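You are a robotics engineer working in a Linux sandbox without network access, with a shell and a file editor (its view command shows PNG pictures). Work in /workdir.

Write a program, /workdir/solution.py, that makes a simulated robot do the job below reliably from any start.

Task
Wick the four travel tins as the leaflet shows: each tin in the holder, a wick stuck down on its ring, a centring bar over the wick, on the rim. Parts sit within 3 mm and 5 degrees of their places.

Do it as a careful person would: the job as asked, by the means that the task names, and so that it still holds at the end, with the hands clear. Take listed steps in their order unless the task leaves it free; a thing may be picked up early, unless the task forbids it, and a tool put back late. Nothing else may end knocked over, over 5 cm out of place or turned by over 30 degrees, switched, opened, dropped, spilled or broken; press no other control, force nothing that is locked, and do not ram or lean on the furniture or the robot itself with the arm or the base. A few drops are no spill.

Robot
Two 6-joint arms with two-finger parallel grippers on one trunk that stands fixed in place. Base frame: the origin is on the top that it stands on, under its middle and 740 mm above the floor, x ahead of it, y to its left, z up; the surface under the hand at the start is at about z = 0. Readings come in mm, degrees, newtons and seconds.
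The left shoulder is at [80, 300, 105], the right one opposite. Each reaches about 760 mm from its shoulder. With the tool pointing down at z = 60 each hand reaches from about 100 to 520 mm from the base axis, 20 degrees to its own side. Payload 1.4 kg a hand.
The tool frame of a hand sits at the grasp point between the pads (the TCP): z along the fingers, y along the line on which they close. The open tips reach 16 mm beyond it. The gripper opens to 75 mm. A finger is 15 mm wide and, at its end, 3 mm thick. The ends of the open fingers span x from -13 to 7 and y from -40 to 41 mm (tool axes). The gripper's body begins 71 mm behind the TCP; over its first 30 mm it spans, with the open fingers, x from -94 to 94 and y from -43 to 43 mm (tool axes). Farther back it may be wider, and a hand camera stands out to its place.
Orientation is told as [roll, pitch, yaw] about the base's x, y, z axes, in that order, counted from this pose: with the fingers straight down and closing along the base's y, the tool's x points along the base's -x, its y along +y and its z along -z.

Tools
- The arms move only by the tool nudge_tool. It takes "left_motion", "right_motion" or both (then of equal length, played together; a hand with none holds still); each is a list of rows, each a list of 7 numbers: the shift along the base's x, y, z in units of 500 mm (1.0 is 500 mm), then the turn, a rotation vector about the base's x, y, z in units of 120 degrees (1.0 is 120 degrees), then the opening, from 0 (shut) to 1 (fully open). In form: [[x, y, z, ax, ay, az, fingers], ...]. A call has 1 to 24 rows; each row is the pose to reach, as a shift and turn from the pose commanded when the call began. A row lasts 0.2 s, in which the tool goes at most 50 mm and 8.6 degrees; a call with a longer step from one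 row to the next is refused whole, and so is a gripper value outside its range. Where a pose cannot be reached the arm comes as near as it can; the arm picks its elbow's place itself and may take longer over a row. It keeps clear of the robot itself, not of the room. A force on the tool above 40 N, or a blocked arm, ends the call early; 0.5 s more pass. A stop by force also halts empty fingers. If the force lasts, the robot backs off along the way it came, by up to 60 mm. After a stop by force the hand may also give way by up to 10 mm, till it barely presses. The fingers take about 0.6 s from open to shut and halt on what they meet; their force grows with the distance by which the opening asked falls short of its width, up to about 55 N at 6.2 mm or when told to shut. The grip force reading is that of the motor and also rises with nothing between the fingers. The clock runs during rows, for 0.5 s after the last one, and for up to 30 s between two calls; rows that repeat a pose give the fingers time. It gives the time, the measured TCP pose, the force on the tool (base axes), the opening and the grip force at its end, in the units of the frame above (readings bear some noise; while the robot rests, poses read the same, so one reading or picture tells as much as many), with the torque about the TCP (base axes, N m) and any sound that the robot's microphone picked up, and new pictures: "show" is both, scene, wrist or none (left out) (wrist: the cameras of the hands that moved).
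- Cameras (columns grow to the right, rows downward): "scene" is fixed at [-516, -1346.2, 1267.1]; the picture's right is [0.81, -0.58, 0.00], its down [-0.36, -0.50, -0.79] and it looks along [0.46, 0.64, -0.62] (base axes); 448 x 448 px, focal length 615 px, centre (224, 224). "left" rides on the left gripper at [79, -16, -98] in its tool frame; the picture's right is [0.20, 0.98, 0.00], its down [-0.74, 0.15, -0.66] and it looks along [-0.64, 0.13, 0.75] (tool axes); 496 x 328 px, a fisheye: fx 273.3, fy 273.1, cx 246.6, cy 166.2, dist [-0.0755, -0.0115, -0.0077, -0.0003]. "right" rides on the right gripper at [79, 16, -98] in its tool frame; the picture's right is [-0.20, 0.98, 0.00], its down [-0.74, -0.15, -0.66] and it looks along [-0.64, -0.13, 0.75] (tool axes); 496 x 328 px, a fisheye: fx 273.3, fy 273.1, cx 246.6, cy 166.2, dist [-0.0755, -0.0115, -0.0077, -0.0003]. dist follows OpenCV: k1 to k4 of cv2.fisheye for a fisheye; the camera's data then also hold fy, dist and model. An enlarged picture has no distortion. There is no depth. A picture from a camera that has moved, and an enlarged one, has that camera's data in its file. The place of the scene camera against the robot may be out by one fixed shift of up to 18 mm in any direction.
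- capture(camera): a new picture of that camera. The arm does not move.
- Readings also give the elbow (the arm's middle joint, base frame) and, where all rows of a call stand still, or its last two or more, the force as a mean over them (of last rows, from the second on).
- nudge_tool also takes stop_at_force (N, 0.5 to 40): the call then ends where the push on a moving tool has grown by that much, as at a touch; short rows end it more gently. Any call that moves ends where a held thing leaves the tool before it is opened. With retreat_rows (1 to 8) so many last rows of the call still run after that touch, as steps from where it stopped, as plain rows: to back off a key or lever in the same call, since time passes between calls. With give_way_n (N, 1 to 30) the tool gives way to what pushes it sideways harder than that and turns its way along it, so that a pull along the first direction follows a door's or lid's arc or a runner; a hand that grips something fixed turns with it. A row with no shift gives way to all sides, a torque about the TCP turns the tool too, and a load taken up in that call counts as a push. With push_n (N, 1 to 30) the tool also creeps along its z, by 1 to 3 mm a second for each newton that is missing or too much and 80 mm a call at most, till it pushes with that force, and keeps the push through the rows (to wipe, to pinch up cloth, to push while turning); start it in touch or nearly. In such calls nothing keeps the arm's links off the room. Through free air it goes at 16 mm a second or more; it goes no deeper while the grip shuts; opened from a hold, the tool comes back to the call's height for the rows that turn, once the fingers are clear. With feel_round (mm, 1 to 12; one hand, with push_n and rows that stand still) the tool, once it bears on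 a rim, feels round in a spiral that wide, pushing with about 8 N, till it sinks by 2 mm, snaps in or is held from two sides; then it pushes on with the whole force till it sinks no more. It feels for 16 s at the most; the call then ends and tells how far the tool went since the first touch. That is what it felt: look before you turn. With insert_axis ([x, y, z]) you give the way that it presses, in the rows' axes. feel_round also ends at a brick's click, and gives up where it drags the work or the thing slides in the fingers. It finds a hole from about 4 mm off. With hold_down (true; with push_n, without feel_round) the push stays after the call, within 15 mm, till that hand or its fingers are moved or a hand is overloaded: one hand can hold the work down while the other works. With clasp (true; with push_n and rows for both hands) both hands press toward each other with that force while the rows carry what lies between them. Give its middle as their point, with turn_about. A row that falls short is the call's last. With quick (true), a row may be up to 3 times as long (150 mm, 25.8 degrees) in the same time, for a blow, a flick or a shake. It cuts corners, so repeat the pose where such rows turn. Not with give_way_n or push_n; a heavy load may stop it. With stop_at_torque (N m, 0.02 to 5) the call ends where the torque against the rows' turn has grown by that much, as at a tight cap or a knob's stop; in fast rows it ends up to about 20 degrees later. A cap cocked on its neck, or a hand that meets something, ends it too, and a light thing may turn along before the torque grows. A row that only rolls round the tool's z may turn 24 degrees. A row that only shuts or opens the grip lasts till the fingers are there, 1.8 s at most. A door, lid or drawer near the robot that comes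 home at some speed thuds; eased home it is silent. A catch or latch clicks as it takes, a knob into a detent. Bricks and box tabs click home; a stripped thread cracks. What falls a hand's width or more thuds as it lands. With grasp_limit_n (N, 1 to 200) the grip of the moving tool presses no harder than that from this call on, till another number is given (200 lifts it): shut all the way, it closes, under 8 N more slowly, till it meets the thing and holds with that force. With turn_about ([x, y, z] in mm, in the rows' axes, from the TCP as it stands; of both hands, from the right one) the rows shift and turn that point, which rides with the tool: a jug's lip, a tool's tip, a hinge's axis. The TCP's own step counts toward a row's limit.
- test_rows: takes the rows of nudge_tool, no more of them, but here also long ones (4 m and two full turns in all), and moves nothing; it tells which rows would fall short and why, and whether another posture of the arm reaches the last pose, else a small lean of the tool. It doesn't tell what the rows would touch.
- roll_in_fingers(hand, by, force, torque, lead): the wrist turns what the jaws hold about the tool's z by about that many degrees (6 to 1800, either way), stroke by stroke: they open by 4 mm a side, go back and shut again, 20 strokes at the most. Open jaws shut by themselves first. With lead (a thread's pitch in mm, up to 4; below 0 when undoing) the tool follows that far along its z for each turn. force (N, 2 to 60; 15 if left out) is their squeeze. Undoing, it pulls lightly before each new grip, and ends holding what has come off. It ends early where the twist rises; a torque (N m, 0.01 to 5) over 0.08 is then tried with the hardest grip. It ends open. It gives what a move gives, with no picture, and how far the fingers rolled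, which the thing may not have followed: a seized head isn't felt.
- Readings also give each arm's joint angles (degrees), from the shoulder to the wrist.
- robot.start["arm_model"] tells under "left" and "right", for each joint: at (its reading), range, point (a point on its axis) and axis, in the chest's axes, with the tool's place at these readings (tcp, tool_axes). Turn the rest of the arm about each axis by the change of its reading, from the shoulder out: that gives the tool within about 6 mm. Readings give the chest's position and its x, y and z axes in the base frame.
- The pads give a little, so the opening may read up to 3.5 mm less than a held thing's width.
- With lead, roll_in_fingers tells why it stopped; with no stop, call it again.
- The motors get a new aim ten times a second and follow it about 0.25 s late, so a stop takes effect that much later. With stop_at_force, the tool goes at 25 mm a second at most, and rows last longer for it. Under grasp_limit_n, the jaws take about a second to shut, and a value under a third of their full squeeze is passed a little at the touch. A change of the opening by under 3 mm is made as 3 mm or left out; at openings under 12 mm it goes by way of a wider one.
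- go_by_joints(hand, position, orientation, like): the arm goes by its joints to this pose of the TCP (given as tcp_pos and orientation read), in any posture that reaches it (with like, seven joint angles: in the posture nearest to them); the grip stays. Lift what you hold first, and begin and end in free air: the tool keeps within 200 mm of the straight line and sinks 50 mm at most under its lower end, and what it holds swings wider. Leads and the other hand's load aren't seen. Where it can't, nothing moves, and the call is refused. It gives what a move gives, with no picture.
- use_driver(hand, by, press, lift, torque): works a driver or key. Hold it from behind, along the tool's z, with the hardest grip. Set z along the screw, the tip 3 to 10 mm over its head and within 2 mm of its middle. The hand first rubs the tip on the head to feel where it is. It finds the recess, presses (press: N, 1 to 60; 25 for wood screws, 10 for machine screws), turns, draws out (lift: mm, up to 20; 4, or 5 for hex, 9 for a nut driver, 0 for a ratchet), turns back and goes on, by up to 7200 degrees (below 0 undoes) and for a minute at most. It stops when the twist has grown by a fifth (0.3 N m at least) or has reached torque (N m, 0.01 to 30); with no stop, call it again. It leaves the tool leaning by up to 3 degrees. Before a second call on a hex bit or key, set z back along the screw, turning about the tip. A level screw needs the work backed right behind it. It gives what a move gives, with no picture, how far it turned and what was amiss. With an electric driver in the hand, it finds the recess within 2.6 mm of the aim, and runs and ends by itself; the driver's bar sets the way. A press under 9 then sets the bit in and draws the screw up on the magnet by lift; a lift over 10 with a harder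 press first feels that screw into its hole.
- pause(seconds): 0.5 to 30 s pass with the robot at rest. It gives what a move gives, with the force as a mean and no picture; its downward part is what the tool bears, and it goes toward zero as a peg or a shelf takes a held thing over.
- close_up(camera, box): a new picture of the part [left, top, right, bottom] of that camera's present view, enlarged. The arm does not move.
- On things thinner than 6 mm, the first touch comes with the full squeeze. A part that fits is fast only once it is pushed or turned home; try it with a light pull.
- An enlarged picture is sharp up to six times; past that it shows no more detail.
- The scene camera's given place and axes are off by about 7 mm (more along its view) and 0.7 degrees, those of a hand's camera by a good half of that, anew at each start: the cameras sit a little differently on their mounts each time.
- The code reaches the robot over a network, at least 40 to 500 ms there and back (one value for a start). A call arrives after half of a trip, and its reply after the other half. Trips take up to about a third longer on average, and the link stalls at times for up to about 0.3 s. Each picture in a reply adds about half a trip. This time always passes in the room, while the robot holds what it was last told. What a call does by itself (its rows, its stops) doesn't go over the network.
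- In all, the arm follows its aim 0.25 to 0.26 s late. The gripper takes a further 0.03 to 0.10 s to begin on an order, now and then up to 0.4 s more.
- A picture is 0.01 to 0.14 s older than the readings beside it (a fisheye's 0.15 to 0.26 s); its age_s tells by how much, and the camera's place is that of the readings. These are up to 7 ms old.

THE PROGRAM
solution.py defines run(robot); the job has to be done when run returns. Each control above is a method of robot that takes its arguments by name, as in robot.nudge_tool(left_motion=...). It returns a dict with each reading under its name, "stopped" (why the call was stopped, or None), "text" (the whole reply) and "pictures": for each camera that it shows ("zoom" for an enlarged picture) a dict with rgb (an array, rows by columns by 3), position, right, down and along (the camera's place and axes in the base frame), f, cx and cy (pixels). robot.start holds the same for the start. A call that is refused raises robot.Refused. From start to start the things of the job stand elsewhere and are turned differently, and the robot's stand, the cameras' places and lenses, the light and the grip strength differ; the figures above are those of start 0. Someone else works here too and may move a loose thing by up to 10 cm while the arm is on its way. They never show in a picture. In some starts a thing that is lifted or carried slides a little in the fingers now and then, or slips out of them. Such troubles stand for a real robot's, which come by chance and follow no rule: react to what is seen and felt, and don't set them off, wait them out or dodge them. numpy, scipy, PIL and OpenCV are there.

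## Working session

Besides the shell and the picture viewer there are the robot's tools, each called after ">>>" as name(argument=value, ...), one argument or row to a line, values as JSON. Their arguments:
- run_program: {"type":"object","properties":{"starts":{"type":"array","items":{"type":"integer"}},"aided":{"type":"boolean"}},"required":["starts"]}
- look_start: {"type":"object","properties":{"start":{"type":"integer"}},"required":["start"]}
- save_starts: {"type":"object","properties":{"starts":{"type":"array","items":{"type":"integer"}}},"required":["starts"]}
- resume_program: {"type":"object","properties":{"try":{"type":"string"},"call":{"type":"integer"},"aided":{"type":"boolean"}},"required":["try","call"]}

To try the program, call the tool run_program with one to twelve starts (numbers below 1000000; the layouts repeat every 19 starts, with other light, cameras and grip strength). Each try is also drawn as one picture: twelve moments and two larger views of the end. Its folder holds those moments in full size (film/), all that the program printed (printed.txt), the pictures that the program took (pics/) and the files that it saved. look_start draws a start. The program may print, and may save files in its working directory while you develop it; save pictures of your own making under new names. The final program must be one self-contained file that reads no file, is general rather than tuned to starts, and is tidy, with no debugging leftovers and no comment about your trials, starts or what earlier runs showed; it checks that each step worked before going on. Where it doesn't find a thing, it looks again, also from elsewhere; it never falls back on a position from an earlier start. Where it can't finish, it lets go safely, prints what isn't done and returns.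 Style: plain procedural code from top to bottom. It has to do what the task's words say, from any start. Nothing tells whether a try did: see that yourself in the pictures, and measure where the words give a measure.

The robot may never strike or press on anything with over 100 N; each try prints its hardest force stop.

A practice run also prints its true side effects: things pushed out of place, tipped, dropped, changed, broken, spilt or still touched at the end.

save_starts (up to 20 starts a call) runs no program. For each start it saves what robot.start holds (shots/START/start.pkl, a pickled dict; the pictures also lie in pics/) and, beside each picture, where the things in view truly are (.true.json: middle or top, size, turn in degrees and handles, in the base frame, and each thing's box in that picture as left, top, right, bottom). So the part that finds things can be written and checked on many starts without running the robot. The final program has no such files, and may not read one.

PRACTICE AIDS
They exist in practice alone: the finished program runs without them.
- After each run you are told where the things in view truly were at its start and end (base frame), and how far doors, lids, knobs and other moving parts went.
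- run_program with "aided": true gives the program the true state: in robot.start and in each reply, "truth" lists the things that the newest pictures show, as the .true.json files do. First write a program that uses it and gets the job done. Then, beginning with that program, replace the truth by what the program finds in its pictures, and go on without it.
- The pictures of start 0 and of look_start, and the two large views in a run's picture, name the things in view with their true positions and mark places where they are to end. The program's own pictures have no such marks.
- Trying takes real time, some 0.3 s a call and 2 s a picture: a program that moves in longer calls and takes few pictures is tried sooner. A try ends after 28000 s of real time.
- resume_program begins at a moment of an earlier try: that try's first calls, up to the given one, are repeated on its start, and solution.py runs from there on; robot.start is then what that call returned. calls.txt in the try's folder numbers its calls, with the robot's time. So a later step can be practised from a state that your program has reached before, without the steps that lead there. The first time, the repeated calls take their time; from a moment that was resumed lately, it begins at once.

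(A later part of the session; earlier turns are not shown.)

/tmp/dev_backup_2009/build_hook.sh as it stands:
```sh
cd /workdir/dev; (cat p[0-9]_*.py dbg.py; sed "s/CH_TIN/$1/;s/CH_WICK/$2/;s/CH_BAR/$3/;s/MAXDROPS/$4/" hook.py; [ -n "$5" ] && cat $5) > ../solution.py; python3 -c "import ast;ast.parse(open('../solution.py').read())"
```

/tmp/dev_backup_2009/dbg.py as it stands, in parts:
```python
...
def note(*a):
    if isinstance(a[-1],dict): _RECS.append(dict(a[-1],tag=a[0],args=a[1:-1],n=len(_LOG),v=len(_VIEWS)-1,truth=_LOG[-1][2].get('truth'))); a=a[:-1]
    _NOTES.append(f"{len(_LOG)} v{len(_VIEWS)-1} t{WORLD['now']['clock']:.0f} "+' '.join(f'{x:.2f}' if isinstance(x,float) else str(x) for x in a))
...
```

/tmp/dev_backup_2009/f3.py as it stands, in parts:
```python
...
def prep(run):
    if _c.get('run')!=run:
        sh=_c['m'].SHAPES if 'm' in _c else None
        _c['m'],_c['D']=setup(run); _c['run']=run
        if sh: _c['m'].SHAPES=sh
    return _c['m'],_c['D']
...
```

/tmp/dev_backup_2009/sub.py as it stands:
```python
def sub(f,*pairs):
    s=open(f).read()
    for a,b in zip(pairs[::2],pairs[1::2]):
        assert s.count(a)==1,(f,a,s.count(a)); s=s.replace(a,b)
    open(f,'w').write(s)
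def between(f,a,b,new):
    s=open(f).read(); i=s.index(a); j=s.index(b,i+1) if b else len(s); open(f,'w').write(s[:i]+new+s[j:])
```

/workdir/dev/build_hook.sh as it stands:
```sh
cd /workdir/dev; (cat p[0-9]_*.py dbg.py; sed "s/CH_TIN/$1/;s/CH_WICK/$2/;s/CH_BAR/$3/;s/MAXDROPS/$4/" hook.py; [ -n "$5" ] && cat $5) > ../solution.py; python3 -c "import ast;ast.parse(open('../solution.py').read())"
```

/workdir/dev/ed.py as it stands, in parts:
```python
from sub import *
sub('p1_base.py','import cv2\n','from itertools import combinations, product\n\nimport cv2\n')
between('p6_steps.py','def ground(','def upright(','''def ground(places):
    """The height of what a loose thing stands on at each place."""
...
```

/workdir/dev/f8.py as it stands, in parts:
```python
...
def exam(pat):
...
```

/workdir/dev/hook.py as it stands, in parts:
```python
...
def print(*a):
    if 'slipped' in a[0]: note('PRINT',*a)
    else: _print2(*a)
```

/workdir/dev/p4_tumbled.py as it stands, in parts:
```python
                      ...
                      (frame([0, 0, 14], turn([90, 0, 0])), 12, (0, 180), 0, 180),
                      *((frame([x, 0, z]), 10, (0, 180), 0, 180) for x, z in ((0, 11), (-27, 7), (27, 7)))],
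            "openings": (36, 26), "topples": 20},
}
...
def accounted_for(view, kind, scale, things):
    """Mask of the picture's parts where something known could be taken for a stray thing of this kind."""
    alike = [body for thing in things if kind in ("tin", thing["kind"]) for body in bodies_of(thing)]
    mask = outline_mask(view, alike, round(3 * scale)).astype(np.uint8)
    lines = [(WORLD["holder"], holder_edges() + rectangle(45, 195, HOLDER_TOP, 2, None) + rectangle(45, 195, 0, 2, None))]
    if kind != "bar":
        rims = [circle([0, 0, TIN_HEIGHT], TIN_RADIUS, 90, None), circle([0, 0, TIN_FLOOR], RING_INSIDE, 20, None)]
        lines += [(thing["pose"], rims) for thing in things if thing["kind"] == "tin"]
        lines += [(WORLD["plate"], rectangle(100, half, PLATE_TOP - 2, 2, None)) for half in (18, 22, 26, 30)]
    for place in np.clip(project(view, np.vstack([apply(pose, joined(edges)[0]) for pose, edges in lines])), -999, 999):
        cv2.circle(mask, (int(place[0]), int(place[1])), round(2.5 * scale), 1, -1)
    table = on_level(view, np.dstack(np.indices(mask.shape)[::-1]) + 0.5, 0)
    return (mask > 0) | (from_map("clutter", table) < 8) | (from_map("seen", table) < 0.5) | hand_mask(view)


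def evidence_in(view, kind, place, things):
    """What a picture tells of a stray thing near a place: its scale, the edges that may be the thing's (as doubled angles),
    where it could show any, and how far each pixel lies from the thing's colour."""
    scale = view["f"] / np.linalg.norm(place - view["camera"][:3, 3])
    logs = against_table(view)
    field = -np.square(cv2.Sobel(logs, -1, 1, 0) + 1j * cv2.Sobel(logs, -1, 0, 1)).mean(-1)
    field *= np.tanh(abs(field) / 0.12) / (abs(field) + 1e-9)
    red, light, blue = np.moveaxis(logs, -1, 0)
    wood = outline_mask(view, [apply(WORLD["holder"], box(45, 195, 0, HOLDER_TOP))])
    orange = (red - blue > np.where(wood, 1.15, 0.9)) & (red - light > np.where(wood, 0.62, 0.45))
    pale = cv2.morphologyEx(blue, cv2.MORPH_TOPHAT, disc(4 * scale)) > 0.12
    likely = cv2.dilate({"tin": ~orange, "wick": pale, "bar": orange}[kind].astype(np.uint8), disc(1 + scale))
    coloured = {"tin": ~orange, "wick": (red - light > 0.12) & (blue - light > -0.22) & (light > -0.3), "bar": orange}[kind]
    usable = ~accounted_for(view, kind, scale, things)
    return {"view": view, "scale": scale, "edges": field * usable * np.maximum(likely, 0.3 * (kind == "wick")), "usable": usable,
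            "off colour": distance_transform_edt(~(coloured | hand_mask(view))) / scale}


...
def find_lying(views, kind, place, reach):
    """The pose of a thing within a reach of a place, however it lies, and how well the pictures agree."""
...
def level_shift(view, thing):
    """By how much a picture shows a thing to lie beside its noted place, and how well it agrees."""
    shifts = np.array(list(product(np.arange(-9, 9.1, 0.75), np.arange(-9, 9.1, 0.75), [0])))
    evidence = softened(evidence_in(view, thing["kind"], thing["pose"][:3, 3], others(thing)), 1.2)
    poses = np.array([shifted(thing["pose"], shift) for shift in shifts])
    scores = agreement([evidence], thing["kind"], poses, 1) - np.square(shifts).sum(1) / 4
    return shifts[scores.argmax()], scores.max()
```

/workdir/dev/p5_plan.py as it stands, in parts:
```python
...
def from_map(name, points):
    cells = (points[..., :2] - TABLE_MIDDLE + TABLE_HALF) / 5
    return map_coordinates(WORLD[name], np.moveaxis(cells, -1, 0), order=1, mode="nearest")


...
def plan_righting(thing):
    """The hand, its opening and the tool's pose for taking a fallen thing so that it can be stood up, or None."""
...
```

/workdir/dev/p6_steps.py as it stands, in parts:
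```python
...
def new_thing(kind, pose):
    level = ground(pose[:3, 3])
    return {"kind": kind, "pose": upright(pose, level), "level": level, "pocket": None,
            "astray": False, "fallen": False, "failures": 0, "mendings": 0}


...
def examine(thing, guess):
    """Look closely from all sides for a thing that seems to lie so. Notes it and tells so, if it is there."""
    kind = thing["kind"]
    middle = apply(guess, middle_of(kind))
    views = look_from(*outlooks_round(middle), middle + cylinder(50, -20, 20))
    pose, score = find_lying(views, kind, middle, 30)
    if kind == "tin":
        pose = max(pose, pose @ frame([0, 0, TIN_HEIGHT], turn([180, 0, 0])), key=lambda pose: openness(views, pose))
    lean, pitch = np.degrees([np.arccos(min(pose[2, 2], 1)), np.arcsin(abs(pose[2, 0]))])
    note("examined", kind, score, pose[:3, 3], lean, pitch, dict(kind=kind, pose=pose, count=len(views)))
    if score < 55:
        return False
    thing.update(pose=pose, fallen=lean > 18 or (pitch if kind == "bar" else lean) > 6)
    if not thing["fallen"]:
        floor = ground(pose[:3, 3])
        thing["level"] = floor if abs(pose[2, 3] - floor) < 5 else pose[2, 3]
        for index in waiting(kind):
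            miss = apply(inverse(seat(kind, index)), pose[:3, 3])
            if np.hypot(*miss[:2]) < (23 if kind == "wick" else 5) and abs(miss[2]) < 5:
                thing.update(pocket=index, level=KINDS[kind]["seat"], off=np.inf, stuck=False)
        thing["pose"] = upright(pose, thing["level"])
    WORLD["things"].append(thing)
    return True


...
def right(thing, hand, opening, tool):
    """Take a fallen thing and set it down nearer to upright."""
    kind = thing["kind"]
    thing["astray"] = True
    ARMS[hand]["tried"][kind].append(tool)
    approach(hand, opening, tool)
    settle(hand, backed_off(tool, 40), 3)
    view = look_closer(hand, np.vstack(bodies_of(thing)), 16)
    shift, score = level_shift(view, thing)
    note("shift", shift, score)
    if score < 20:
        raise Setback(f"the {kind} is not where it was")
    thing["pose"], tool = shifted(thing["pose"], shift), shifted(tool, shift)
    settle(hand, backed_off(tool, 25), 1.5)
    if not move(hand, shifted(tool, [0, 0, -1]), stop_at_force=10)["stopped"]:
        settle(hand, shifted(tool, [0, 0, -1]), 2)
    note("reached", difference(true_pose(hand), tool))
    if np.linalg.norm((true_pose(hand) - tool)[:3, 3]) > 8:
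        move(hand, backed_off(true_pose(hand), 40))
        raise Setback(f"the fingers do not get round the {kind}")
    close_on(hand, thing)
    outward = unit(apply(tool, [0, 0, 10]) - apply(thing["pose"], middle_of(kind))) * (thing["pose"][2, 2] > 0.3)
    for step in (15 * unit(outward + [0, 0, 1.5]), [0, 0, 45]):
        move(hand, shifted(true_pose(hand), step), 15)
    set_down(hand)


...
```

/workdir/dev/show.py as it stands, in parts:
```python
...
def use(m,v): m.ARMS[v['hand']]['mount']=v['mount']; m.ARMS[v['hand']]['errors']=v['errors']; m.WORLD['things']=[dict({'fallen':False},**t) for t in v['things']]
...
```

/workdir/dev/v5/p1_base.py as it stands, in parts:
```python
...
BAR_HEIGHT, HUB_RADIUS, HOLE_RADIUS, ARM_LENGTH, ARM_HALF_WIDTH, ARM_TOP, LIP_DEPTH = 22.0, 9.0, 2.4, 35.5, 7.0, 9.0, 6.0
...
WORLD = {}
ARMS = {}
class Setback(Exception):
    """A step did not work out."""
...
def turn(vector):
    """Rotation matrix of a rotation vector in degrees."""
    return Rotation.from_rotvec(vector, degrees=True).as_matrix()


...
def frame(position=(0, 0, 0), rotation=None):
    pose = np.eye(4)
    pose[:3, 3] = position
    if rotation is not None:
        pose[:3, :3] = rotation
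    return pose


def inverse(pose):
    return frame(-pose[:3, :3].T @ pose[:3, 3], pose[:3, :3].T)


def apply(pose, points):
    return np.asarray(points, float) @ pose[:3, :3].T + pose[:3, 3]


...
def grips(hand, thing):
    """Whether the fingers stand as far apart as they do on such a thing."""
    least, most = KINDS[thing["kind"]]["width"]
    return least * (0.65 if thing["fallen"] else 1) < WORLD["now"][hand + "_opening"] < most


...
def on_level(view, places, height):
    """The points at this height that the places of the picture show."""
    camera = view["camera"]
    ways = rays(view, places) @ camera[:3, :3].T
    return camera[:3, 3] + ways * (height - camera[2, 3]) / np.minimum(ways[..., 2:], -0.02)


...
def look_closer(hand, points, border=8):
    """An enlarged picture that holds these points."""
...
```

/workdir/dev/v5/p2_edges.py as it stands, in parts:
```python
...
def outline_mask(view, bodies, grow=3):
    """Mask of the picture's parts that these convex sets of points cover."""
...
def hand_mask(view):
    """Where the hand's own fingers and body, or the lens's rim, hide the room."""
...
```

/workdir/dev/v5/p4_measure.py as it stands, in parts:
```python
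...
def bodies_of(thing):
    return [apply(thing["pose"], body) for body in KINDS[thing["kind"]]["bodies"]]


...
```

View /workdir/pics/z.png

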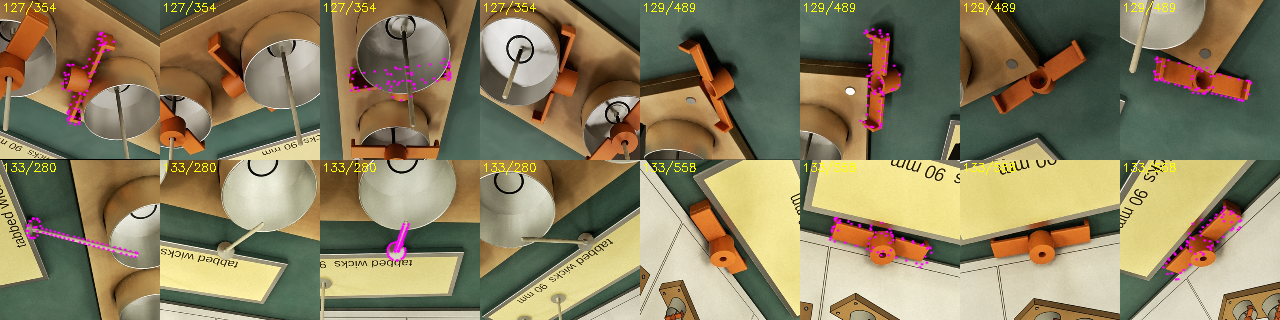

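```bash
cd /workdir/dev; export OMP_NUM_THREADS=1 OPENBLAS_NUM_THREADS=1; python3 - <<'EOF'
from sub import *
f='p4_tumbled.py'
sub(f,'''    table = on_level(view, np.dstack(np.indices(mask.shape)[::-1]) + 0.5, 0)
    return (mask > 0) | (from_map("clutter", table) < 8) | (from_map("seen", table) < 0.5) | hand_mask(view)
''','''    table = np.array([on_level(view, np.dstack(np.indices(mask.shape)[::-1]) + 0.5, height) for height in (0, BAR_HEIGHT)])
    return (mask > 0) | (from_map("clutter", table).max(0) < 5) | (from_map("seen", table[0]) < 0.5) | hand_mask(view)
''',
'''    usable = ~accounted_for(view, kind, scale, things)
''','''    usable = ~accounted_for(view, kind, scale, things)
    hidden = hand_mask(view) | outline_mask(view, [body for thing in things if thing["kind"] == "tin" for body in bodies_of(thing)], 0)
''','~(coloured | hand_mask(view))','~(coloured | hidden)',
'''for x, z in ((0, 11), (-27, 7), (27, 7)))],''','''for x, z in ((0, 11), (-27, 7), (27, 7))),
                      *((frame([x, 0, 7.5], turn([roll, 0, 0])), 10, (0, 180), 0, 180) for x in (-25, 25) for roll in (45, 90, 135))],''',
'"openings": (36, 26)','"openings": (36, 26)',
'''    """By how much a picture shows a thing to lie beside its noted place, and how well it agrees."""''','''    """By how much a picture shows a thing to lie beside its noted place, if it shows it well."""''',
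'''    return shifts[scores.argmax()], scores.max()''','''    note("shift", shifts[scores.argmax()], scores.max())
    return shifts[scores.argmax()] * (scores.max() > 20)''')
sub('p6_steps.py','''    view = look_closer(hand, np.vstack(bodies_of(thing)), 16)
    shift, score = level_shift(view, thing)
    note("shift", shift, score)
    if score < 20:
        raise Setback(f"the {kind} is not where it was")
''','''    shift = level_shift(look_closer(hand, np.vstack(bodies_of(thing)), 16), thing)
''')
sub('p1_base.py','''least * (0.65 if thing["fallen"] else 1) <''','''(0.4 if thing["fallen"] else least) <''')
EOF
cat > f13.py <<'EOF'
from f8 import *
from f3 import prep
for run,r in exam(sys.argv[1]):
    name=f"{run[9:]}/{r['n']}"
    if name in sys.argv[2:]:
        m,D=prep(run); V=[D['views'][i] for i in r['close']]; use(m,V[0]); kind=r['kind']; m.note=lambda *a:None
        for h in m.HANDS: m.ARMS[h]['tried']={k:[] for k in m.KINDS}
        p,s=m.find_lying(V,kind,r['c'],30); th=dict(m.new_thing(kind,p),pose=p,fallen=True); m.WORLD['things'].append(th)
        pl=m.plan_righting(th); print(name,r['true']['tilt'],np.degrees(np.arccos(p[2,2])).round(),round(s),pl and (pl[:2],pl[2][2,:3],m.apply(m.inverse(p)@pl[2],[0,0,10]),(m.inverse(p)@pl[2])[:3,1]))
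EOF
python3 f13.py 024 127/354 129/489 133/558 133/280 133/594 133/633; python3 f13.py 022 106/337 107/447; python3 c19.py bar
```

```text
127/354 90 93.0 118 (('right', 36), array([-0.12,  0.08, -0.99]), array([-0.  ,  0.98, 19.33]), array([ 1., -0.,  0.]))
129/489 133 131.0 152 (('right', 36), array([-0.36,  0.65, -0.66]), array([25. , -0. ,  7.5]), array([-0.,  0., -1.]))
133/280 55 54.0 59 (('right', 24), array([-0.4 ,  0.07, -0.91]), array([-0.25,  0.43, 35.87]), array([-0.87, -0.5 , -0.  ]))
133/558 0 1.0 208 (('right', 36), array([-0.49, -0.  , -0.87]), array([-0.  ,  0.5 , 18.87]), array([ 1., -0.,  0.]))
133/594 96 93.0 212 (('right', 36), array([-0.05,  0.06, -1.  ]), array([-0.35,  1.97, 14.  ]), array([-0., -0., -1.]))
133/633 90 85.0 215 (('right', 36), array([ 0.42, -0.07, -0.91]), array([-0.  ,  0.87, 18.5 ]), array([ 1., -0., -0.]))
106/337 90 92.0 201 None
107/447 29 84.0 19 (('right', 24), array([-0.48, -0.48, -0.74]), array([-0.66,  0.38, 35.64]), array([-0.5 , -0.87, -0.  ]))
('bar', 90) 55 of 56 no plan: [(2, [-59.0, -108.0])]
('bar', 180) 55 of 56 no plan: [(3, [-59.0, -108.0])]
```

```bash
cd /workdir/dev; export OMP_NUM_THREADS=1 OPENBLAS_NUM_THREADS=1; sed -i 's/if score < 55:/if score < 50:/' p6_steps.py; time python3 f12.py close wickbar 022 024
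```

```text
wick found [59, 60, 60, 85, 85, 89, 97, 98, 98, 99, 100, 102, 102, 104, 106, 107, 111, 117, 119, 119, 123, 125, 128, 130, 132, 134, 135, 137, 139, 139, 141] 
  absent [18, 57, 58, 59, 60, 63, 64, 65, 70] 
  missed ['107/763 wick t29>148 d17 s42']
bar found [112, 113, 115, 115, 115, 116, 116, 116, 117, 117, 118, 119, 119, 120, 121, 127, 139, 151, 162, 167, 176, 178, 188, 194, 196, 197, 199, 201, 201, 204, 205, 207, 207, 208, 208, 208, 208, 208, 209, 209, 211, 212, 212, 212, 213, 213, 214, 214, 214, 217, 219, 220, 220, 220, 220, 221, 221, 221, 221, 222, 222, 223, 223, 223, 224, 224, 226, 226, 226, 227, 228, 228, 228, 228, 229, 230, 230, 232, 233, 233, 234, 234, 238, 240, 241, 245, 251, 253, 256, 260, 282] 
  absent [-14, 0, 0, 4, 6, 6, 7] 
  missed ['127/455 bar t0>32 d13 s19']
real	5m43.423s
user	11m1.480s
sys	0m5.558s
```

```bash
cd /workdir/dev; export OMP_NUM_THREADS=1 OPENBLAS_NUM_THREADS=1; time python3 f12.py wide wickbar 022 024; sh build_hook.sh 0.15 0.4 0.4 4
```

```text
wick found [20, 37, 40, 57, 62, 63, 68, 70, 70, 72, 76, 80, 80, 84, 85, 85, 86, 89, 91, 92, 93, 94, 100, 102, 103, 105, 105, 106, 120] 
  absent [58, 58] 
  missed ['108/203 wick t0>91 d81 s47', '108/233 wick t0>85 d129 s55', '108/266 wick t0>95 d69 s54', '108/293 wick t0>85 d132 s54', '108/320 wick t0>85 d133 s77', '108/345 wick t0>92 d130 s74', '132/225 wick t90>91 d97 s46', '133/206 wick t79>96 d131 s66', '133/280 wick t55>87 d125 s66', '133/334 wick t55>89 d125 s64']
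bar found [42, 47, 58, 61, 61, 61, 62, 62, 63, 63, 63, 63, 65, 65, 65, 67, 72, 72, 75, 77, 81, 103, 104, 105, 106, 106, 109, 115, 118, 118, 122, 126, 130, 131, 131, 134, 138, 142, 142, 142, 142, 146, 151, 151, 151, 152, 152, 152, 152, 153, 154, 155, 157, 157, 157, 159, 159, 160, 161, 161, 162, 163, 165, 166, 167, 168, 171, 171, 172, 173, 173, 174, 175, 177, 178, 179, 181, 181, 183, 183, 184, 186, 186, 187, 188, 188, 189, 190, 191, 193, 195, 197, 207, 208, 208] 
  absent [2] 
  missed ['110/515 bar t0>91 d132 s105', '127/455 bar t0>92 d60 s42', '127/534 bar t90>124 d85 s0']
real	7m28.563s
user	14m34.214s
sys	0m5.672s
```

```bash
cd /workdir/dev; export OMP_NUM_THREADS=1 OPENBLAS_NUM_THREADS=1; python3 - <<'EOF'
from sub import *
f='p4_tumbled.py'
sub(f,'''    table = np.array([on_level(view, np.dstack(np.indices(mask.shape)[::-1]) + 0.5, height) for height in (0, BAR_HEIGHT)])
    return (mask > 0) | (from_map("clutter", table).max(0) < 5) | (from_map("seen", table[0]) < 0.5) | hand_mask(view)
''','''    table = np.array([on_level(view, np.dstack(np.indices(mask.shape)[::-1]) + 0.5, z) for z in (0, BAR_HEIGHT * (kind == "bar"))])
    return (mask > 0) | (from_map("clutter", table).max(0) < 8) | (from_map("seen", table[0]) < 0.5) | hand_mask(view)
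''')
EOF
python3 f13.py 024 133/558; time python3 f12.py close wick 022 024; python3 f12.py wide wick 022 024
```

```text
133/558 0 1.0 202 (('right', 36), array([-0.48,  0.  , -0.88]), array([-0.  ,  0.5 , 18.87]), array([ 1., -0.,  0.]))
wick found [58, 60, 60, 84, 85, 88, 97, 97, 97, 99, 100, 102, 102, 104, 105, 107, 109, 110, 117, 119, 124, 125, 127, 130, 133, 134, 135, 137, 139, 139, 141] 
  absent [9, 10, 15, 18, 18, 19, 20, 37, 44] 
  missed ['107/763 wick t29>148 d17 s42']
wick found [39, 40, 41, 58, 59, 60, 64, 68, 69, 69, 70, 71, 74, 77, 80, 83, 84, 85, 86, 86, 88, 91, 91, 92, 94, 99, 101, 103, 105, 106, 106, 120] 
  absent [23, 24] 
  missed ['107/763 wick t29>33 d27 s20', '108/203 wick t0>77 d44 s16', '108/233 wick t0>87 d46 s30', '108/266 wick t0>83 d43 s32', '108/293 wick t0>88 d46 s29', '108/320 wick t0>52 d153 s15', '108/345 wick t0>53 d152 s17']
real	2m29.551s
user	4m21.061s
sys	0m4.528s
```

```bash
cd /workdir/dev; sh build_hook.sh 0.15 0.4 0.4 4
```

```text
(no output)
```

>>> run_program(
  starts=[134,135,136,137,138,139,140,141],
  aided=true,
)

```text
start 134: the program ran to its end; ended at 1273 s after 728 calls; force stops 0; side effects: none; picture: runs/025_start134/film.png
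truly, at the start (base frame, mm): travel tin middle [203.0, -156.0, 19.0], turned -9.0 degrees; tabbed wick middle [472.0, 15.0, 51.0], turned 82.0 degrees; centring bar middle [419.0, -464.0, 11.0], turned -137.0 degrees; travel tin middle [443.0, 111.0, 19.0], turned -106.0 degrees; tabbed wick middle [465.0, -32.0, 51.0], turned 82.0 degrees; centring bar middle [446.0, -230.0, 11.0], turned -168.0 degrees; travel tin middle [218.0, 61.0, 19.0], turned -129.0 degrees; tabbed wick middle [457.0, -80.0, 51.0], turned 82.0 degrees; centring bar middle [217.0, -370.0, 11.0], turned -27.0 degrees; travel tin middle [402.0, 245.0, 19.0], turned -31.0 degrees; tabbed wick middle [450.0, -127.0, 51.0], turned 82.0 degrees; centring bar middle [360.0, -341.0, 11.0], turned -31.0 degrees; wick plate middle [456.0, -55.0, 3.0], turned -98.0 degrees; wick spool middle [630.0, 425.0, 40.0], turned 90.0 degrees; leaflet middle [619.0, -75.0, 133.0], turned -90.0 degrees; lid carton middle [630.0, -555.0, 40.0], turned -97.0 degrees
truly, at the end (base frame, mm): travel tin middle [319.0, -210.0, 25.0], turned -20.0 degrees; tabbed wick middle [319.0, 60.0, 55.0], turned -68.0 degrees; centring bar middle [321.0, -119.0, 48.0], turned 180.0 degrees; travel tin middle [320.0, 60.0, 25.0], turned -108.0 degrees; tabbed wick middle [320.0, -30.0, 55.0], turned 80.0 degrees; centring bar middle [319.0, -31.0, 48.0], turned 180.0 degrees; travel tin middle [320.0, -120.0, 25.0], turned -131.0 degrees; tabbed wick middle [320.0, -210.0, 55.0], turned 50.0 degrees; centring bar middle [319.0, 60.0, 48.0], turned 1.0 degrees; travel tin middle [319.0, -30.0, 25.0], turned -79.0 degrees; tabbed wick middle [322.0, -120.0, 55.0], turned 61.0 degrees; centring bar middle [320.0, -211.0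, 48.0], turned 0.0 degrees
117 Trying again: the tin is not where it was.
607 Trying again: the bar is not where it was.
728 All four tins are wicked.
clock 1272.8 calls 728 views 203 cpu 307

start 135: the program ran to its end; ended at 1014 s after 610 calls; force stops 0; side effects: none; picture: runs/025_start135/film.png
truly, at the start (base frame, mm): travel tin middle [142.0, -25.0, 19.0], turned 116.0 degrees; tabbed wick middle [461.0, -101.0, 51.0], turned 95.0 degrees; centring bar middle [439.0, -406.0, 11.0], turned 82.0 degrees; travel tin middle [443.0, 40.0, 19.0], turned -58.0 degrees; tabbed wick middle [466.0, -149.0, 51.0], turned 95.0 degrees; centring bar middle [458.0, -318.0, 11.0], turned -16.0 degrees; travel tin middle [362.0, 157.0, 19.0], turned -124.0 degrees; tabbed wick middle [470.0, -197.0, 51.0], turned 95.0 degrees; centring bar middle [415.0, -572.0, 11.0], turned -53.0 degrees; travel tin middle [534.0, 152.0, 19.0], turned 80.0 degrees; tabbed wick middle [474.0, -245.0, 51.0], turned 95.0 degrees; centring bar middle [156.0, -571.0, 11.0], turned 93.0 degrees; wick plate middle [463.0, -174.0, 3.0], turned -85.0 degrees; wick spool middle [630.0, 325.0, 40.0], turned 90.0 degrees; leaflet middle [619.0, -175.0, 133.0], turned -90.0 degrees; lid carton middle [630.0, -655.0, 40.0], turned -97.0 degrees
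truly, at the end (base frame, mm): travel tin middle [320.0, -310.0, 25.0], turned 11.0 degrees; tabbed wick middle [320.0, -130.0, 55.0], turned 62.0 degrees; centring bar middle [320.0, -310.0, 48.0], turned 0.0 degrees; travel tin middle [320.0, -221.0, 25.0], turned -57.0 degrees; tabbed wick middle [319.0, -221.0, 55.0], turned 77.0 degrees; centring bar middle [320.0, -131.0, 48.0], turned 0.0 degrees; travel tin middle [320.0, -39.0, 25.0], turned -154.0 degrees; tabbed wick middle [321.0, -40.0, 55.0], turned 76.0 degrees; centring bar middle [320.0, -222.0, 48.0], turned 0.0 degrees; travel tin middle [319.0, -130.0, 25.0], turned 35.0 degrees; tabbed wick middle [321.0, -309.0, 55.0], turned 97.0 degrees; centring bar middle [321.0, -40.0, 48.0], turned -180.0 degrees
92 Trying again: the tin is not where it was.
610 All four tins are wicked.
clock 1013.9 calls 610 views 161 cpu 262

start 136: the program ran to its end; ended at 1443 s after 789 calls; force stops 0; side effects: none; picture: runs/025_start136/film.png
truly, at the start (base frame, mm): travel tin middle [349.0, 197.0, 19.0], turned -94.0 degrees; tabbed wick middle [471.0, -111.0, 51.0], turned 73.0 degrees; centring bar middle [454.0, -626.0, 11.0], turned -78.0 degrees; travel tin middle [126.0, -88.0, 19.0], turned -22.0 degrees; tabbed wick middle [457.0, -157.0, 51.0], turned 73.0 degrees; centring bar middle [465.0, -442.0, 11.0], turned 84.0 degrees; travel tin middle [327.0, 79.0, 19.0], turned -89.0 degrees; tabbed wick middle [443.0, -203.0, 51.0], turned 73.0 degrees; centring bar middle [225.0, -546.0, 11.0], turned -54.0 degrees; travel tin middle [243.0, 105.0, 19.0], turned 100.0 degrees; tabbed wick middle [428.0, -249.0, 51.0], turned 73.0 degrees; centring bar middle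 [310.0, -598.0, 11.0], turned 4.0 degrees; wick plate middle [445.0, -179.0, 3.0], turned -107.0 degrees; wick spool middle [630.0, 325.0, 40.0], turned 90.0 degrees; leaflet middle [619.0, -175.0, 133.0], turned -90.0 degrees; lid carton middle [630.0, -655.0, 40.0], turned -97.0 degrees
truly, at the end (base frame, mm): travel tin middle [321.0, -40.0, 25.0], turned -139.0 degrees; tabbed wick middle [320.0, -309.0, 55.0], turned -11.0 degrees; centring bar middle [321.0, -309.0, 48.0], turned 0.0 degrees; travel tin middle [321.0, -310.0, 25.0], turned -152.0 degrees; tabbed wick middle [335.0, -108.0, 47.0], turned 61.0 degrees; centring bar middle [319.0, -220.0, 48.0], turned 180.0 degrees; travel tin middle [320.0, -219.0, 25.0], turned -104.0 degrees; tabbed wick middle [335.0, -295.0, 42.0], turned 106.0 degrees; centring bar middle [320.0, -130.0, 48.0], turned 0.0 degrees; travel tin middle [320.0, -130.0, 25.0], turned 71.0 degrees; tabbed wick middle [320.0, -39.0, 55.0], turned 33.0 degrees; mould tube middle [340.0, 810.0, 45.0], turned 90.0 degrees; mould tube middle [408.0, 845.0, 45.0], turned 90.0 degrees; wick plate middle [444.0, -178.0, 3.0], turned -107.0 degrees
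439 Trying again: the fingers missed the bar.
789 All four tins are wicked.
clock 1443.1 calls 789 views 201 cpu 328

start 137: the program ran to its end; ended at 1095 s after 670 calls; force stops 0; side effects: none; picture: runs/025_start137/film.png
truly, at the start (base frame, mm): travel tin middle [325.0, 254.0, 19.0], turned 13.0 degrees; tabbed wick middle [446.0, -116.0, 51.0], turned 93.0 degrees; centring bar middle [349.0, -421.0, 11.0], turned 179.0 degrees; travel tin middle [471.0, 48.0, 19.0], turned -101.0 degrees; tabbed wick middle [449.0, -164.0, 51.0], turned 93.0 degrees; centring bar middle [538.0, -472.0, 11.0], turned 14.0 degrees; travel tin middle [337.0, 78.0, 19.0], turned -131.0 degrees; tabbed wick middle [451.0, -212.0, 51.0], turned 93.0 degrees; centring bar middle [475.0, -449.0, 11.0], turned 93.0 degrees; travel tin middle [213.0, -37.0, 19.0], turned -79.0 degrees; tabbed wick middle [454.0, -260.0, 51.0], turned 93.0 degrees; centring bar middle [352.0, -519.0, 11.0], turned 15.0 degrees; wick plate middle [445.0, -188.0, 3.0], turned -87.0 degrees; leaflet middle [619.0, -175.0, 133.0], turned -90.0 degrees; wick spool middle [630.0, 325.0, 40.0], turned 90.0 degrees; lid carton middle [630.0, -655.0, 40.0], turned -97.0 degrees
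truly, at the end (base frame, mm): travel tin middle [320.0, -39.0, 25.0], turned -29.0 degrees; tabbed wick middle [319.0, -131.0, 55.0], turned 57.0 degrees; centring bar middle [319.0, -219.0, 48.0], turned -180.0 degrees; travel tin middle [320.0, -130.0, 25.0], turned 13.0 degrees; tabbed wick middle [319.0, -311.0, 55.0], turned 34.0 degrees; centring bar middle [318.0, -131.0, 48.0], turned -1.0 degrees; travel tin middle [319.0, -220.0, 25.0], turned -161.0 degrees; centring bar middle [319.0, -311.0, 48.0], turned 180.0 degrees; travel tin middle [319.0, -311.0, 25.0], turned -137.0 degrees; tabbed wick middle [320.0, -40.0, 55.0], turned 142.0 degrees; centring bar middle [320.0, -39.0, 48.0], turned 180.0 degrees
670 All four tins are wicked.
clock 1094.7 calls 670 views 172 cpu 272

start 138: the program ran to its end; ended at 1144 s after 638 calls; force stops 0; side effects: none; picture: runs/025_start138/film.png
truly, at the start (base frame, mm): travel tin middle [507.0, 197.0, 19.0], turned -133.0 degrees; tabbed wick middle [454.0, -31.0, 51.0], turned 99.0 degrees; centring bar middle [356.0, -536.0, 11.0], turned -172.0 degrees; travel tin middle [427.0, 106.0, 19.0], turned -81.0 degrees; tabbed wick middle [462.0, -79.0, 51.0], turned 99.0 degrees; centring bar middle [421.0, -677.0, 11.0], turned -102.0 degrees; travel tin middle [314.0, 166.0, 19.0], turned -156.0 degrees; tabbed wick middle [470.0, -126.0, 51.0], turned 99.0 degrees; centring bar middle [281.0, -639.0, 11.0], turned 112.0 degrees; travel tin middle [212.0, -8.0, 19.0], turned -19.0 degrees; tabbed wick middle [478.0, -173.0, 51.0], turned 99.0 degrees; centring bar middle [440.0, -403.0, 11.0], turned 126.0 degrees; wick plate middle [461.0, -103.0, 3.0], turned -81.0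 degrees; wick spool middle [630.0, 325.0, 40.0], turned 90.0 degrees; leaflet middle [619.0, -175.0, 133.0], turned -90.0 degrees; lid carton middle [630.0, -655.0, 40.0], turned -97.0 degrees
truly, at the end (base frame, mm): travel tin middle [320.0, -130.0, 25.0], turned -180.0 degrees; tabbed wick middle [321.0, -41.0, 55.0], turned 81.0 degrees; centring bar middle [318.0, -310.0, 48.0], turned 180.0 degrees; travel tin middle [321.0, -40.0, 25.0], turned -107.0 degrees; tabbed wick middle [320.0, -220.0, 55.0], turned 115.0 degrees; centring bar middle [320.0, -41.0, 48.0], turned 0.0 degrees; travel tin middle [319.0, -220.0, 25.0], turned -170.0 degrees; tabbed wick middle [319.0, -311.0, 55.0], turned 36.0 degrees; centring bar middle [319.0, -129.0, 48.0], turned 0.0 degrees; travel tin middle [319.0, -310.0, 25.0], turned -76.0 degrees; centring bar middle [319.0, -221.0, 48.0], turned -180.0 degrees; mould tube middle [408.0, 845.0, 45.0], turned 90.0 degrees
638 All four tins are wicked.
clock 1144.1 calls 638 views 162 cpu 262

start 139: the program ran to its end; ended at 1022 s after 575 calls; force stops 0; side effects: none; picture: runs/025_start139/film.png
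truly, at the start (base frame, mm): travel tin middle [336.0, 178.0, 19.0], turned -39.0 degrees; tabbed wick middle [470.0, -112.0, 51.0], turned 83.0 degrees; centring bar middle [352.0, -635.0, 11.0], turned 111.0 degrees; travel tin middle [557.0, 160.0, 19.0], turned 62.0 degrees; tabbed wick middle [464.0, -160.0, 51.0], turned 83.0 degrees; centring bar middle [251.0, -643.0, 11.0], turned -173.0 degrees; travel tin middle [452.0, 1.0, 19.0], turned -73.0 degrees; tabbed wick middle [459.0, -208.0, 51.0], turned 83.0 degrees; centring bar middle [337.0, -465.0, 11.0], turned 140.0 degrees; travel tin middle [204.0, -19.0, 19.0], turned 85.0 degrees; tabbed wick middle [453.0, -255.0, 51.0], turned 83.0 degrees; centring bar middle [508.0, -525.0, 11.0], turned 12.0 degrees; wick plate middle [457.0, -183.0, 3.0], turned -97.0 degrees; leaflet middle [619.0, -175.0, 133.0], turned -90.0 degrees; wick spool middle [630.0, 325.0, 40.0], turned 90.0 degrees; lid carton middle [630.0, -655.0, 40.0], turned -97.0 degrees
truly, at the end (base frame, mm): travel tin middle [321.0, -39.0, 25.0], turned -68.0 degrees; tabbed wick middle [320.0, -310.0, 55.0], turned 24.0 degrees; centring bar middle [321.0, -221.0, 48.0], turned -180.0 degrees; travel tin middle [321.0, -130.0, 25.0], turned 18.0 degrees; tabbed wick middle [321.0, -130.0, 55.0], turned -103.0 degrees; centring bar middle [322.0, -40.0, 48.0], turned -180.0 degrees; travel tin middle [320.0, -310.0, 25.0], turned -149.0 degrees; tabbed wick middle [322.0, -39.0, 55.0], turned 85.0 degrees; centring bar middle [322.0, -129.0, 48.0], turned -180.0 degrees; travel tin middle [320.0, -220.0, 25.0], turned 40.0 degrees; tabbed wick middle [320.0, -221.0, 55.0], turned 39.0 degrees; centring bar middle [319.0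, -309.0, 48.0], turned 0.0 degrees
575 All four tins are wicked.
clock 1021.6 calls 575 views 151 cpu 231

start 140: the program ran to its end; ended at 1076 s after 604 calls; force stops 0; side effects: none; picture: runs/025_start140/film.png
truly, at the start (base frame, mm): travel tin middle [197.0, -82.0, 19.0], turned 67.0 degrees; tabbed wick middle [469.0, -95.0, 51.0], turned 89.0 degrees; centring bar middle [487.0, -450.0, 11.0], turned 77.0 degrees; travel tin middle [407.0, 151.0, 19.0], turned 50.0 degrees; tabbed wick middle [468.0, -143.0, 51.0], turned 89.0 degrees; centring bar middle [351.0, -430.0, 11.0], turned 173.0 degrees; travel tin middle [415.0, 50.0, 19.0], turned 6.0 degrees; tabbed wick middle [467.0, -191.0, 51.0], turned 89.0 degrees; centring bar middle [405.0, -531.0, 11.0], turned -165.0 degrees; travel tin middle [410.0, 261.0, 19.0], turned 39.0 degrees; tabbed wick middle [466.0, -239.0, 51.0], turned 89.0 degrees; centring bar middle [171.0, -208.0, 11.0], turned -42.0 degrees; wick plate middle [463.0, -167.0, 3.0], turned -91.0 degrees; leaflet middle [619.0, -175.0, 133.0], turned -90.0 degrees; wick spool middle [630.0, 325.0, 40.0], turned 90.0 degrees; lid carton middle [630.0, -655.0, 40.0], turned -97.0 degrees
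truly, at the end (base frame, mm): travel tin middle [320.0, -311.0, 25.0], turned 7.0 degrees; tabbed wick middle [320.0, -130.0, 55.0], turned 57.0 degrees; centring bar middle [319.0, -40.0, 48.0], turned 0.0 degrees; travel tin middle [320.0, -130.0, 25.0], turned 19.0 degrees; tabbed wick middle [320.0, -311.0, 55.0], turned 18.0 degrees; centring bar middle [319.0, -221.0, 48.0], turned -180.0 degrees; travel tin middle [320.0, -221.0, 25.0], turned 6.0 degrees; centring bar middle [320.0, -311.0, 48.0], turned -180.0 degrees; travel tin middle [320.0, -39.0, 25.0], turned -7.0 degrees; tabbed wick middle [318.0, -40.0, 55.0], turned 132.0 degrees; centring bar middle [321.0, -131.0, 48.0], turned 0.0 degrees
604 All four tins are wicked.
clock 1076.2 calls 604 views 160 cpu 245

start 141: the program ran to its end; ended at 1481 s after 766 calls; force stops 0; side effects: none; picture: runs/025_start141/film.png
truly, at the start (base frame, mm): travel tin middle [137.0, -59.0, 19.0], turned 167.0 degrees; tabbed wick middle [463.0, -143.0, 51.0], turned 91.0 degrees; centring bar middle [445.0, -412.0, 11.0], turned -18.0 degrees; travel tin middle [378.0, 87.0, 19.0], turned 75.0 degrees; tabbed wick middle [463.0, -191.0, 51.0], turned 91.0 degrees; centring bar middle [399.0, -277.0, 11.0], turned 92.0 degrees; travel tin middle [507.0, 210.0, 19.0], turned 62.0 degrees; tabbed wick middle [464.0, -239.0, 51.0], turned 91.0 degrees; centring bar middle [283.0, -423.0, 11.0], turned -137.0 degrees; travel tin middle [233.0, 81.0, 19.0], turned 86.0 degrees; tabbed wick middle [465.0, -287.0, 51.0], turned 91.0 degrees; centring bar middle [184.0, -526.0, 11.0], turned 78.0 degrees; wick plate middle [459.0, -215.0, 3.0], turned -89.0 degrees; wick spool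 middle [630.0, 325.0, 40.0], turned 90.0 degrees; leaflet middle [612.0, -156.0, 133.0], turned -90.0 degrees; lid carton middle [630.0, -655.0, 40.0], turned -97.0 degrees
truly, at the end (base frame, mm): travel tin middle [319.0, -220.0, 25.0], turned 150.0 degrees; tabbed wick middle [320.0, -309.0, 55.0], turned 18.0 degrees; centring bar middle [319.0, -220.0, 48.0], turned 0.0 degrees; travel tin middle [320.0, -39.0, 25.0], turned 58.0 degrees; tabbed wick middle [320.0, -131.0, 55.0], turned 72.0 degrees; centring bar middle [321.0, -39.0, 48.0], turned -180.0 degrees; travel tin middle [319.0, -130.0, 25.0], turned 15.0 degrees; tabbed wick middle [319.0, -221.0, 55.0], turned 42.0 degrees; centring bar middle [319.0, -310.0, 48.0], turned 180.0 degrees; travel tin middle [319.0, -310.0, 25.0], turned 8.0 degrees; tabbed wick middle [322.0, -39.0, 55.0], turned 133.0 degrees; centring bar middle [320.0, -130.0, 48.0], turned -180.0 degrees; wick plate middle [458.0, -214.0, 3.0], turned -89.0 degrees
766 All four tins are wicked.
clock 1480.6 calls 766 views 198 cpu 318
```

```bash
cd /workdir/dev; grep -nE "PLAN|DROP|PRINT|sighted|examined|RIGHT|shift|reached|release|STOPPED|sits|stick" ../runs/025_start136/notes.txt | sed -E 's/array//g; s/ +/ /g; s/^[0-9]+://' | awk '$1>200' | cut -c1-140; cat tr.py
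```

```text
204 v69 t338 sits 0.95 [-0.3 0.8 -0.6] 0.27 0
204 v69 t338 PLAN wick right [ 434. -268.] 45 11 [ 325. -150.] 2
214 v71 t361 DROP wick 9
216 v71 t364 PRINT Trying again: the wick slipped out of the fingers.
228 v75 t385 sighted wick 67.47 [ 401.2 -146.9 5.2]
237 v79 t413 examined wick 124.41 [ 400.6 -146.5 6.2] 79.23 10.62
237 v79 t413 RIGHT wick ('right', 24, ([ 369. , -193.3, 30.5]), [-0.49, 0.07, -0.87], ([ 1.1, 5.6, 53.6]))
242 v80 t434 shift [-0.8 1.5 0. ] 51.69
244 v80 t438 reached [-1.7 -2.4 2.6 -0.2 0.1 -0.3]
247 v80 t443 release [ 155.4 -593.7 62.2] [0.01, 0.0, 1.0] [0.77, 0.0, -0.64]
264 v84 t472 sighted wick 92.13 [ 143.7 -601.7 3.8]
273 v88 t499 examined wick 116.73 [ 144.4 -601.6 3.6] 1.23 1.04
273 v88 t499 PLAN wick right [ 448. -222.] 45 11 [ 325. -240.] 1
296 v92 t545 stick [0.6, -0.9, 6.7]
297 v92 t546 stick [0.1, -1.2, 9.5]
300 v93 t549 sits 0.78 [-0.4 -0.5 0. ] 0.34 0
300 v93 t549 PLAN wick right [ 462. -176.] 45 11 [ 325. -150.] 2
321 v97 t579 stick [-0.1, 0.1, 9.9]
324 v98 t582 sits 0.96 [-0.5 -1.1 -0. ] 0.78 0
324 v98 t582 PLAN wick right [ 476. -130.] 75 11 [ 325. -330.] 0
347 v102 t616 stick [0.4, -0.3, 8.3]
350 v103 t618 sits 0.77 [-0.4 0.7 0. ] 0.57 0
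350 v103 t618 PLAN wick right [ 144.4 -601.6] 225 11 [325. -60.] 3
374 v107 t657 stick [-1.3, -0.9, 3.6]
375 v107 t658 stick [0.4, 0.4, 10.8]
378 v108 t661 sits 0.81 [ 1.4 -0.4 -0. ] 0.92 0
378 v108 t661 PLAN bar right [ 230. -566.] 180 6 [ 325. -150.] 2
392 v110 t689 DROP bar 17
394 v110 t692 PRINT Trying again: the bar slipped out of the fingers.
407 v111 t717 sits 0 [-1.8 -2.2 0. ] 1.41 12.69
407 v111 t717 sits 0 [ 0.2 1.7 -0.1] 0.71 21.23
407 v111 t717 sits 0 [3.5 0.5 0.2] 1.61 42.20
407 v111 t717 sits 0 [ 2.4 -0.3 0.1] 4.53 69.40
407 v111 t717 sits 0 [2.3 0.9 0.1] 3.62 76.66
407 v111 t717 sits 0 [-1.7 -2.9 0. ] 1.08 -82.23
407 v111 t717 sits 0 [-3.9 -1.9 -0.1] 1.78 -56.92
407 v111 t717 sits 0 [-0.1 1.6 -0. ] 1.23 -35.27
407 v111 t717 sits 0 [-2.8 -0.9 -0.1] 1.85 -13.57
421 v115 t749 sighted bar 105.22 [ 456.5 -340.3 21.1]
431 v119 t780 examined bar 248.11 [ 457.1 -338.9 22.4] 178.66 0.57
431 v119 t780 RIGHT bar ('right', 36, ([ 472.5, -359.8, 26.7]), [-0.01, 0.69, -0.72], ([25. , 0.1, 3.1]))
436 v120 t797 shift [0.8 1.5 0. ] 264.59
438 v120 t801 reached [-1.7 -1.9 2.2 0.2 0.2 -0.4]
439 v120 t803 PRINT Trying again: the fingers missed the bar.
453 v124 t826 sighted bar 218.40 [ 450.9 -346.6 23. ]
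463 v128 t850 examined bar 259.55 [ 451.3 -347. 22.6] 178.52 1.00
463 v128 t850 RIGHT bar ('right', 36, ([ 426.4, -361.2, 25.9]), [-0.16, 0.02, -0.99], ([-27., -0., 7.]))
468 v129 t866 shift [-0.8 0. 0. ] 239.80
471 v129 t870 reached [ 0. 0.8 -1.6 0.2 0.2 -0.1]
474 v129 t875 release [ 180.8 -571.5 28.7] [-0.8, -0.22, -0.55] [0.05, -0.82, -0.57]
493 v133 t907 sighted bar 165.50 [ 202.6 -593.1 10.8]
502 v137 t933 examined bar 223.52 [ 202.6 -592.5 11.5] 90.96 2.41
502 v137 t933 RIGHT bar ('right', 36, ([ 180.1, -600. , 20.7]), [0.51, -0.04, -0.86], ([-0. , 0.9, 18.5]))
506 v138 t946 shift [0. 0.8 0. ] 208.54
508 v138 t949 reached [-1.8 -1.4 4. 0.2 -0.5 -0. ]
511 v138 t954 release [ 329.7 -495.7 29.3] [0.16, -0.06, 0.99] [-0.77, 0.0, -0.64]
528 v142 t984 sighted bar 202.47 [ 337.5 -497.2 2.3]
537 v146 t1010 examined bar 248.62 [ 337. -497.8 2. ] 0.59 0.49
537 v146 t1010 PLAN bar right [ 316. -620.] 0 6 [ 325. -150.] 2
549 v148 t1040 DROP bar 9
551 v148 t1043 PRINT Trying again: the bar slipped out of the fingers.
557 v149 t1051 sits 0 [-0.4 0.1 -0. ] 0.73 0.15
557 v149 t1051 sits 0 [-0.5 2.2 -0. ] 0.58 1.14
557 v149 t1051 sits 0 [-0.1 0.4 -0. ] 0.24 42.63
557 v149 t1051 sits 0 [-0. 0.8 0. ] 0.14 58.80
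557 v149 t1051 sits 0 [-0.9 2.8 -0. ] 0.52 66.24
557 v149 t1051 sits 0 [-0.9 -2.3 -0. ] 0.84 -76.46
557 v149 t1051 sits 0 [0.1 0.3 0. ] 0.96 -62.05
557 v149 t1051 sits 0 [-0.2 0.2 -0. ] 0.91 -44.41
557 v149 t1051 sits 0 [-0.5 -1.5 -0. ] 0.53 -0.94
566 v153 t1068 sighted bar 76.32 [ 412.4 -325.6 10.2]
576 v157 t1096 examined bar 213.65 [ 413.3 -323.7 10.4] 95.18 3.66
576 v157 t1096 RIGHT bar ('right', 36, ([ 389.3, -321.1, 21. ]), [0.24, -0.09, -0.97], ([25. , 0. , 7.5]))
580 v158 t1110 shift [ 0. -2.2 0. ] 227.04
583 v158 t1114 reached [ 1.6 -0.8 -0.6 0. -0. 0.2]
586 v158 t1118 release [ 206.9 -579.3 27.7] [0.52, 0.24, 0.82] [-0.1, 0.82, -0.56]
605 v162 t1149 sighted bar 167.28 [ 219.3 -601.1 11.9]
614 v166 t1174 examined bar 200.19 [ 219.3 -600.8 11.4] 87.05 1.91
614 v166 t1174 RIGHT bar ('right', 36, ([ 242.3, -599.7, 22.1]), [0.45, -0.03, -0.89], ([-0. , 0.9, 18.5]))
619 v167 t1190 shift [-3.8 -2.2 0. ] 213.72
621 v167 t1194 reached [-0.5 -0.3 -0.2 0.1 -0.3 0.1]
624 v167 t1198 release [161.3 -27.1 28.8] [-0.01, 0.17, 0.98] [-0.77, 0.0, -0.64]
646 v171 t1234 sighted bar 177.77 [163. -25. -1.9]
661 v175 t1263 examined bar 227.44 [162.8 -24.5 -0.2] 1.24 0.49
661 v175 t1263 PLAN bar right [ 460. -646.] 180 17 [ 325. -330.] 0
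687 v180 t1306 sits 0.84 [1.3 1.8 0.1] 0.67 0.42
687 v180 t1306 PLAN bar right [ 327.2 -326.9] 180 6 [ 325. -330.] 0
709 v185 t1330 sits 0.92 [ 0.5 0.7 -0.1] 0.88 0.32
709 v185 t1330 PLAN bar right [ 470. -462.] 180 6 [ 325. -240.] 1
734 v190 t1365 sits 1.00 [-1.3 -0.6 -0.2] 0.86 -0.06
734 v190 t1365 PLAN bar right [162.8 -24.5] 60 6 [325. -60.] 3
760 v195 t1398 sits 0.96 [-1.5 0.7 0.1] 1.03 0.38
760 v195 t1398 PLAN bar right [ 337. -497.8] 180 6 [ 325. -150.] 2
787 v200 t1438 sits 0.97 [ 0.3 0.6 -0.2] 0.70 -0.02
789 v200 t1443 PRINT All four tins are wicked.
import pickle,sys
# tr.py run from to name : calls with truth of things by name
D=pickle.load(open(f'../runs/{sys.argv[1]}/log.pkl','rb')); a,b=int(sys.argv[2]),int(sys.argv[3]); nm=sys.argv[4] if len(sys.argv)>4 else None
N={}
for l in open(f'../runs/{sys.argv[1]}/notes.txt'): N.setdefault(int(l.split()[0]),[]).append(l.rstrip().split(' ',1)[1][:150])
last=set()
for i in range(a-1,min(b,len(D['log']))):
    n,ar,r=D['log'][i]
    h='left' if 'left_motion' in ar else 'right'
    if n=='nudge_tool' and '-q' not in sys.argv: print(i+1,h[0],len(ar[h+'_motion']),r[h+'_tcp_pos'],r[h+'_orientation'],r[h+'_opening'],'F',r[h+'_wrist_force'][2],(r['stopped'] or '')[16:70])
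    if nm and r.get('truth'):
        cur={(tuple(int(x) for x in t['centre']),int(t['yaw']),t['tilt']) for t in r['truth'] if nm in t['name']}
        if cur-last: print(i+1,'   truth',*sorted(cur-last))
        last|=cur
    for l in N.get(i+1,[]): print(i+1,'  ',l)
```

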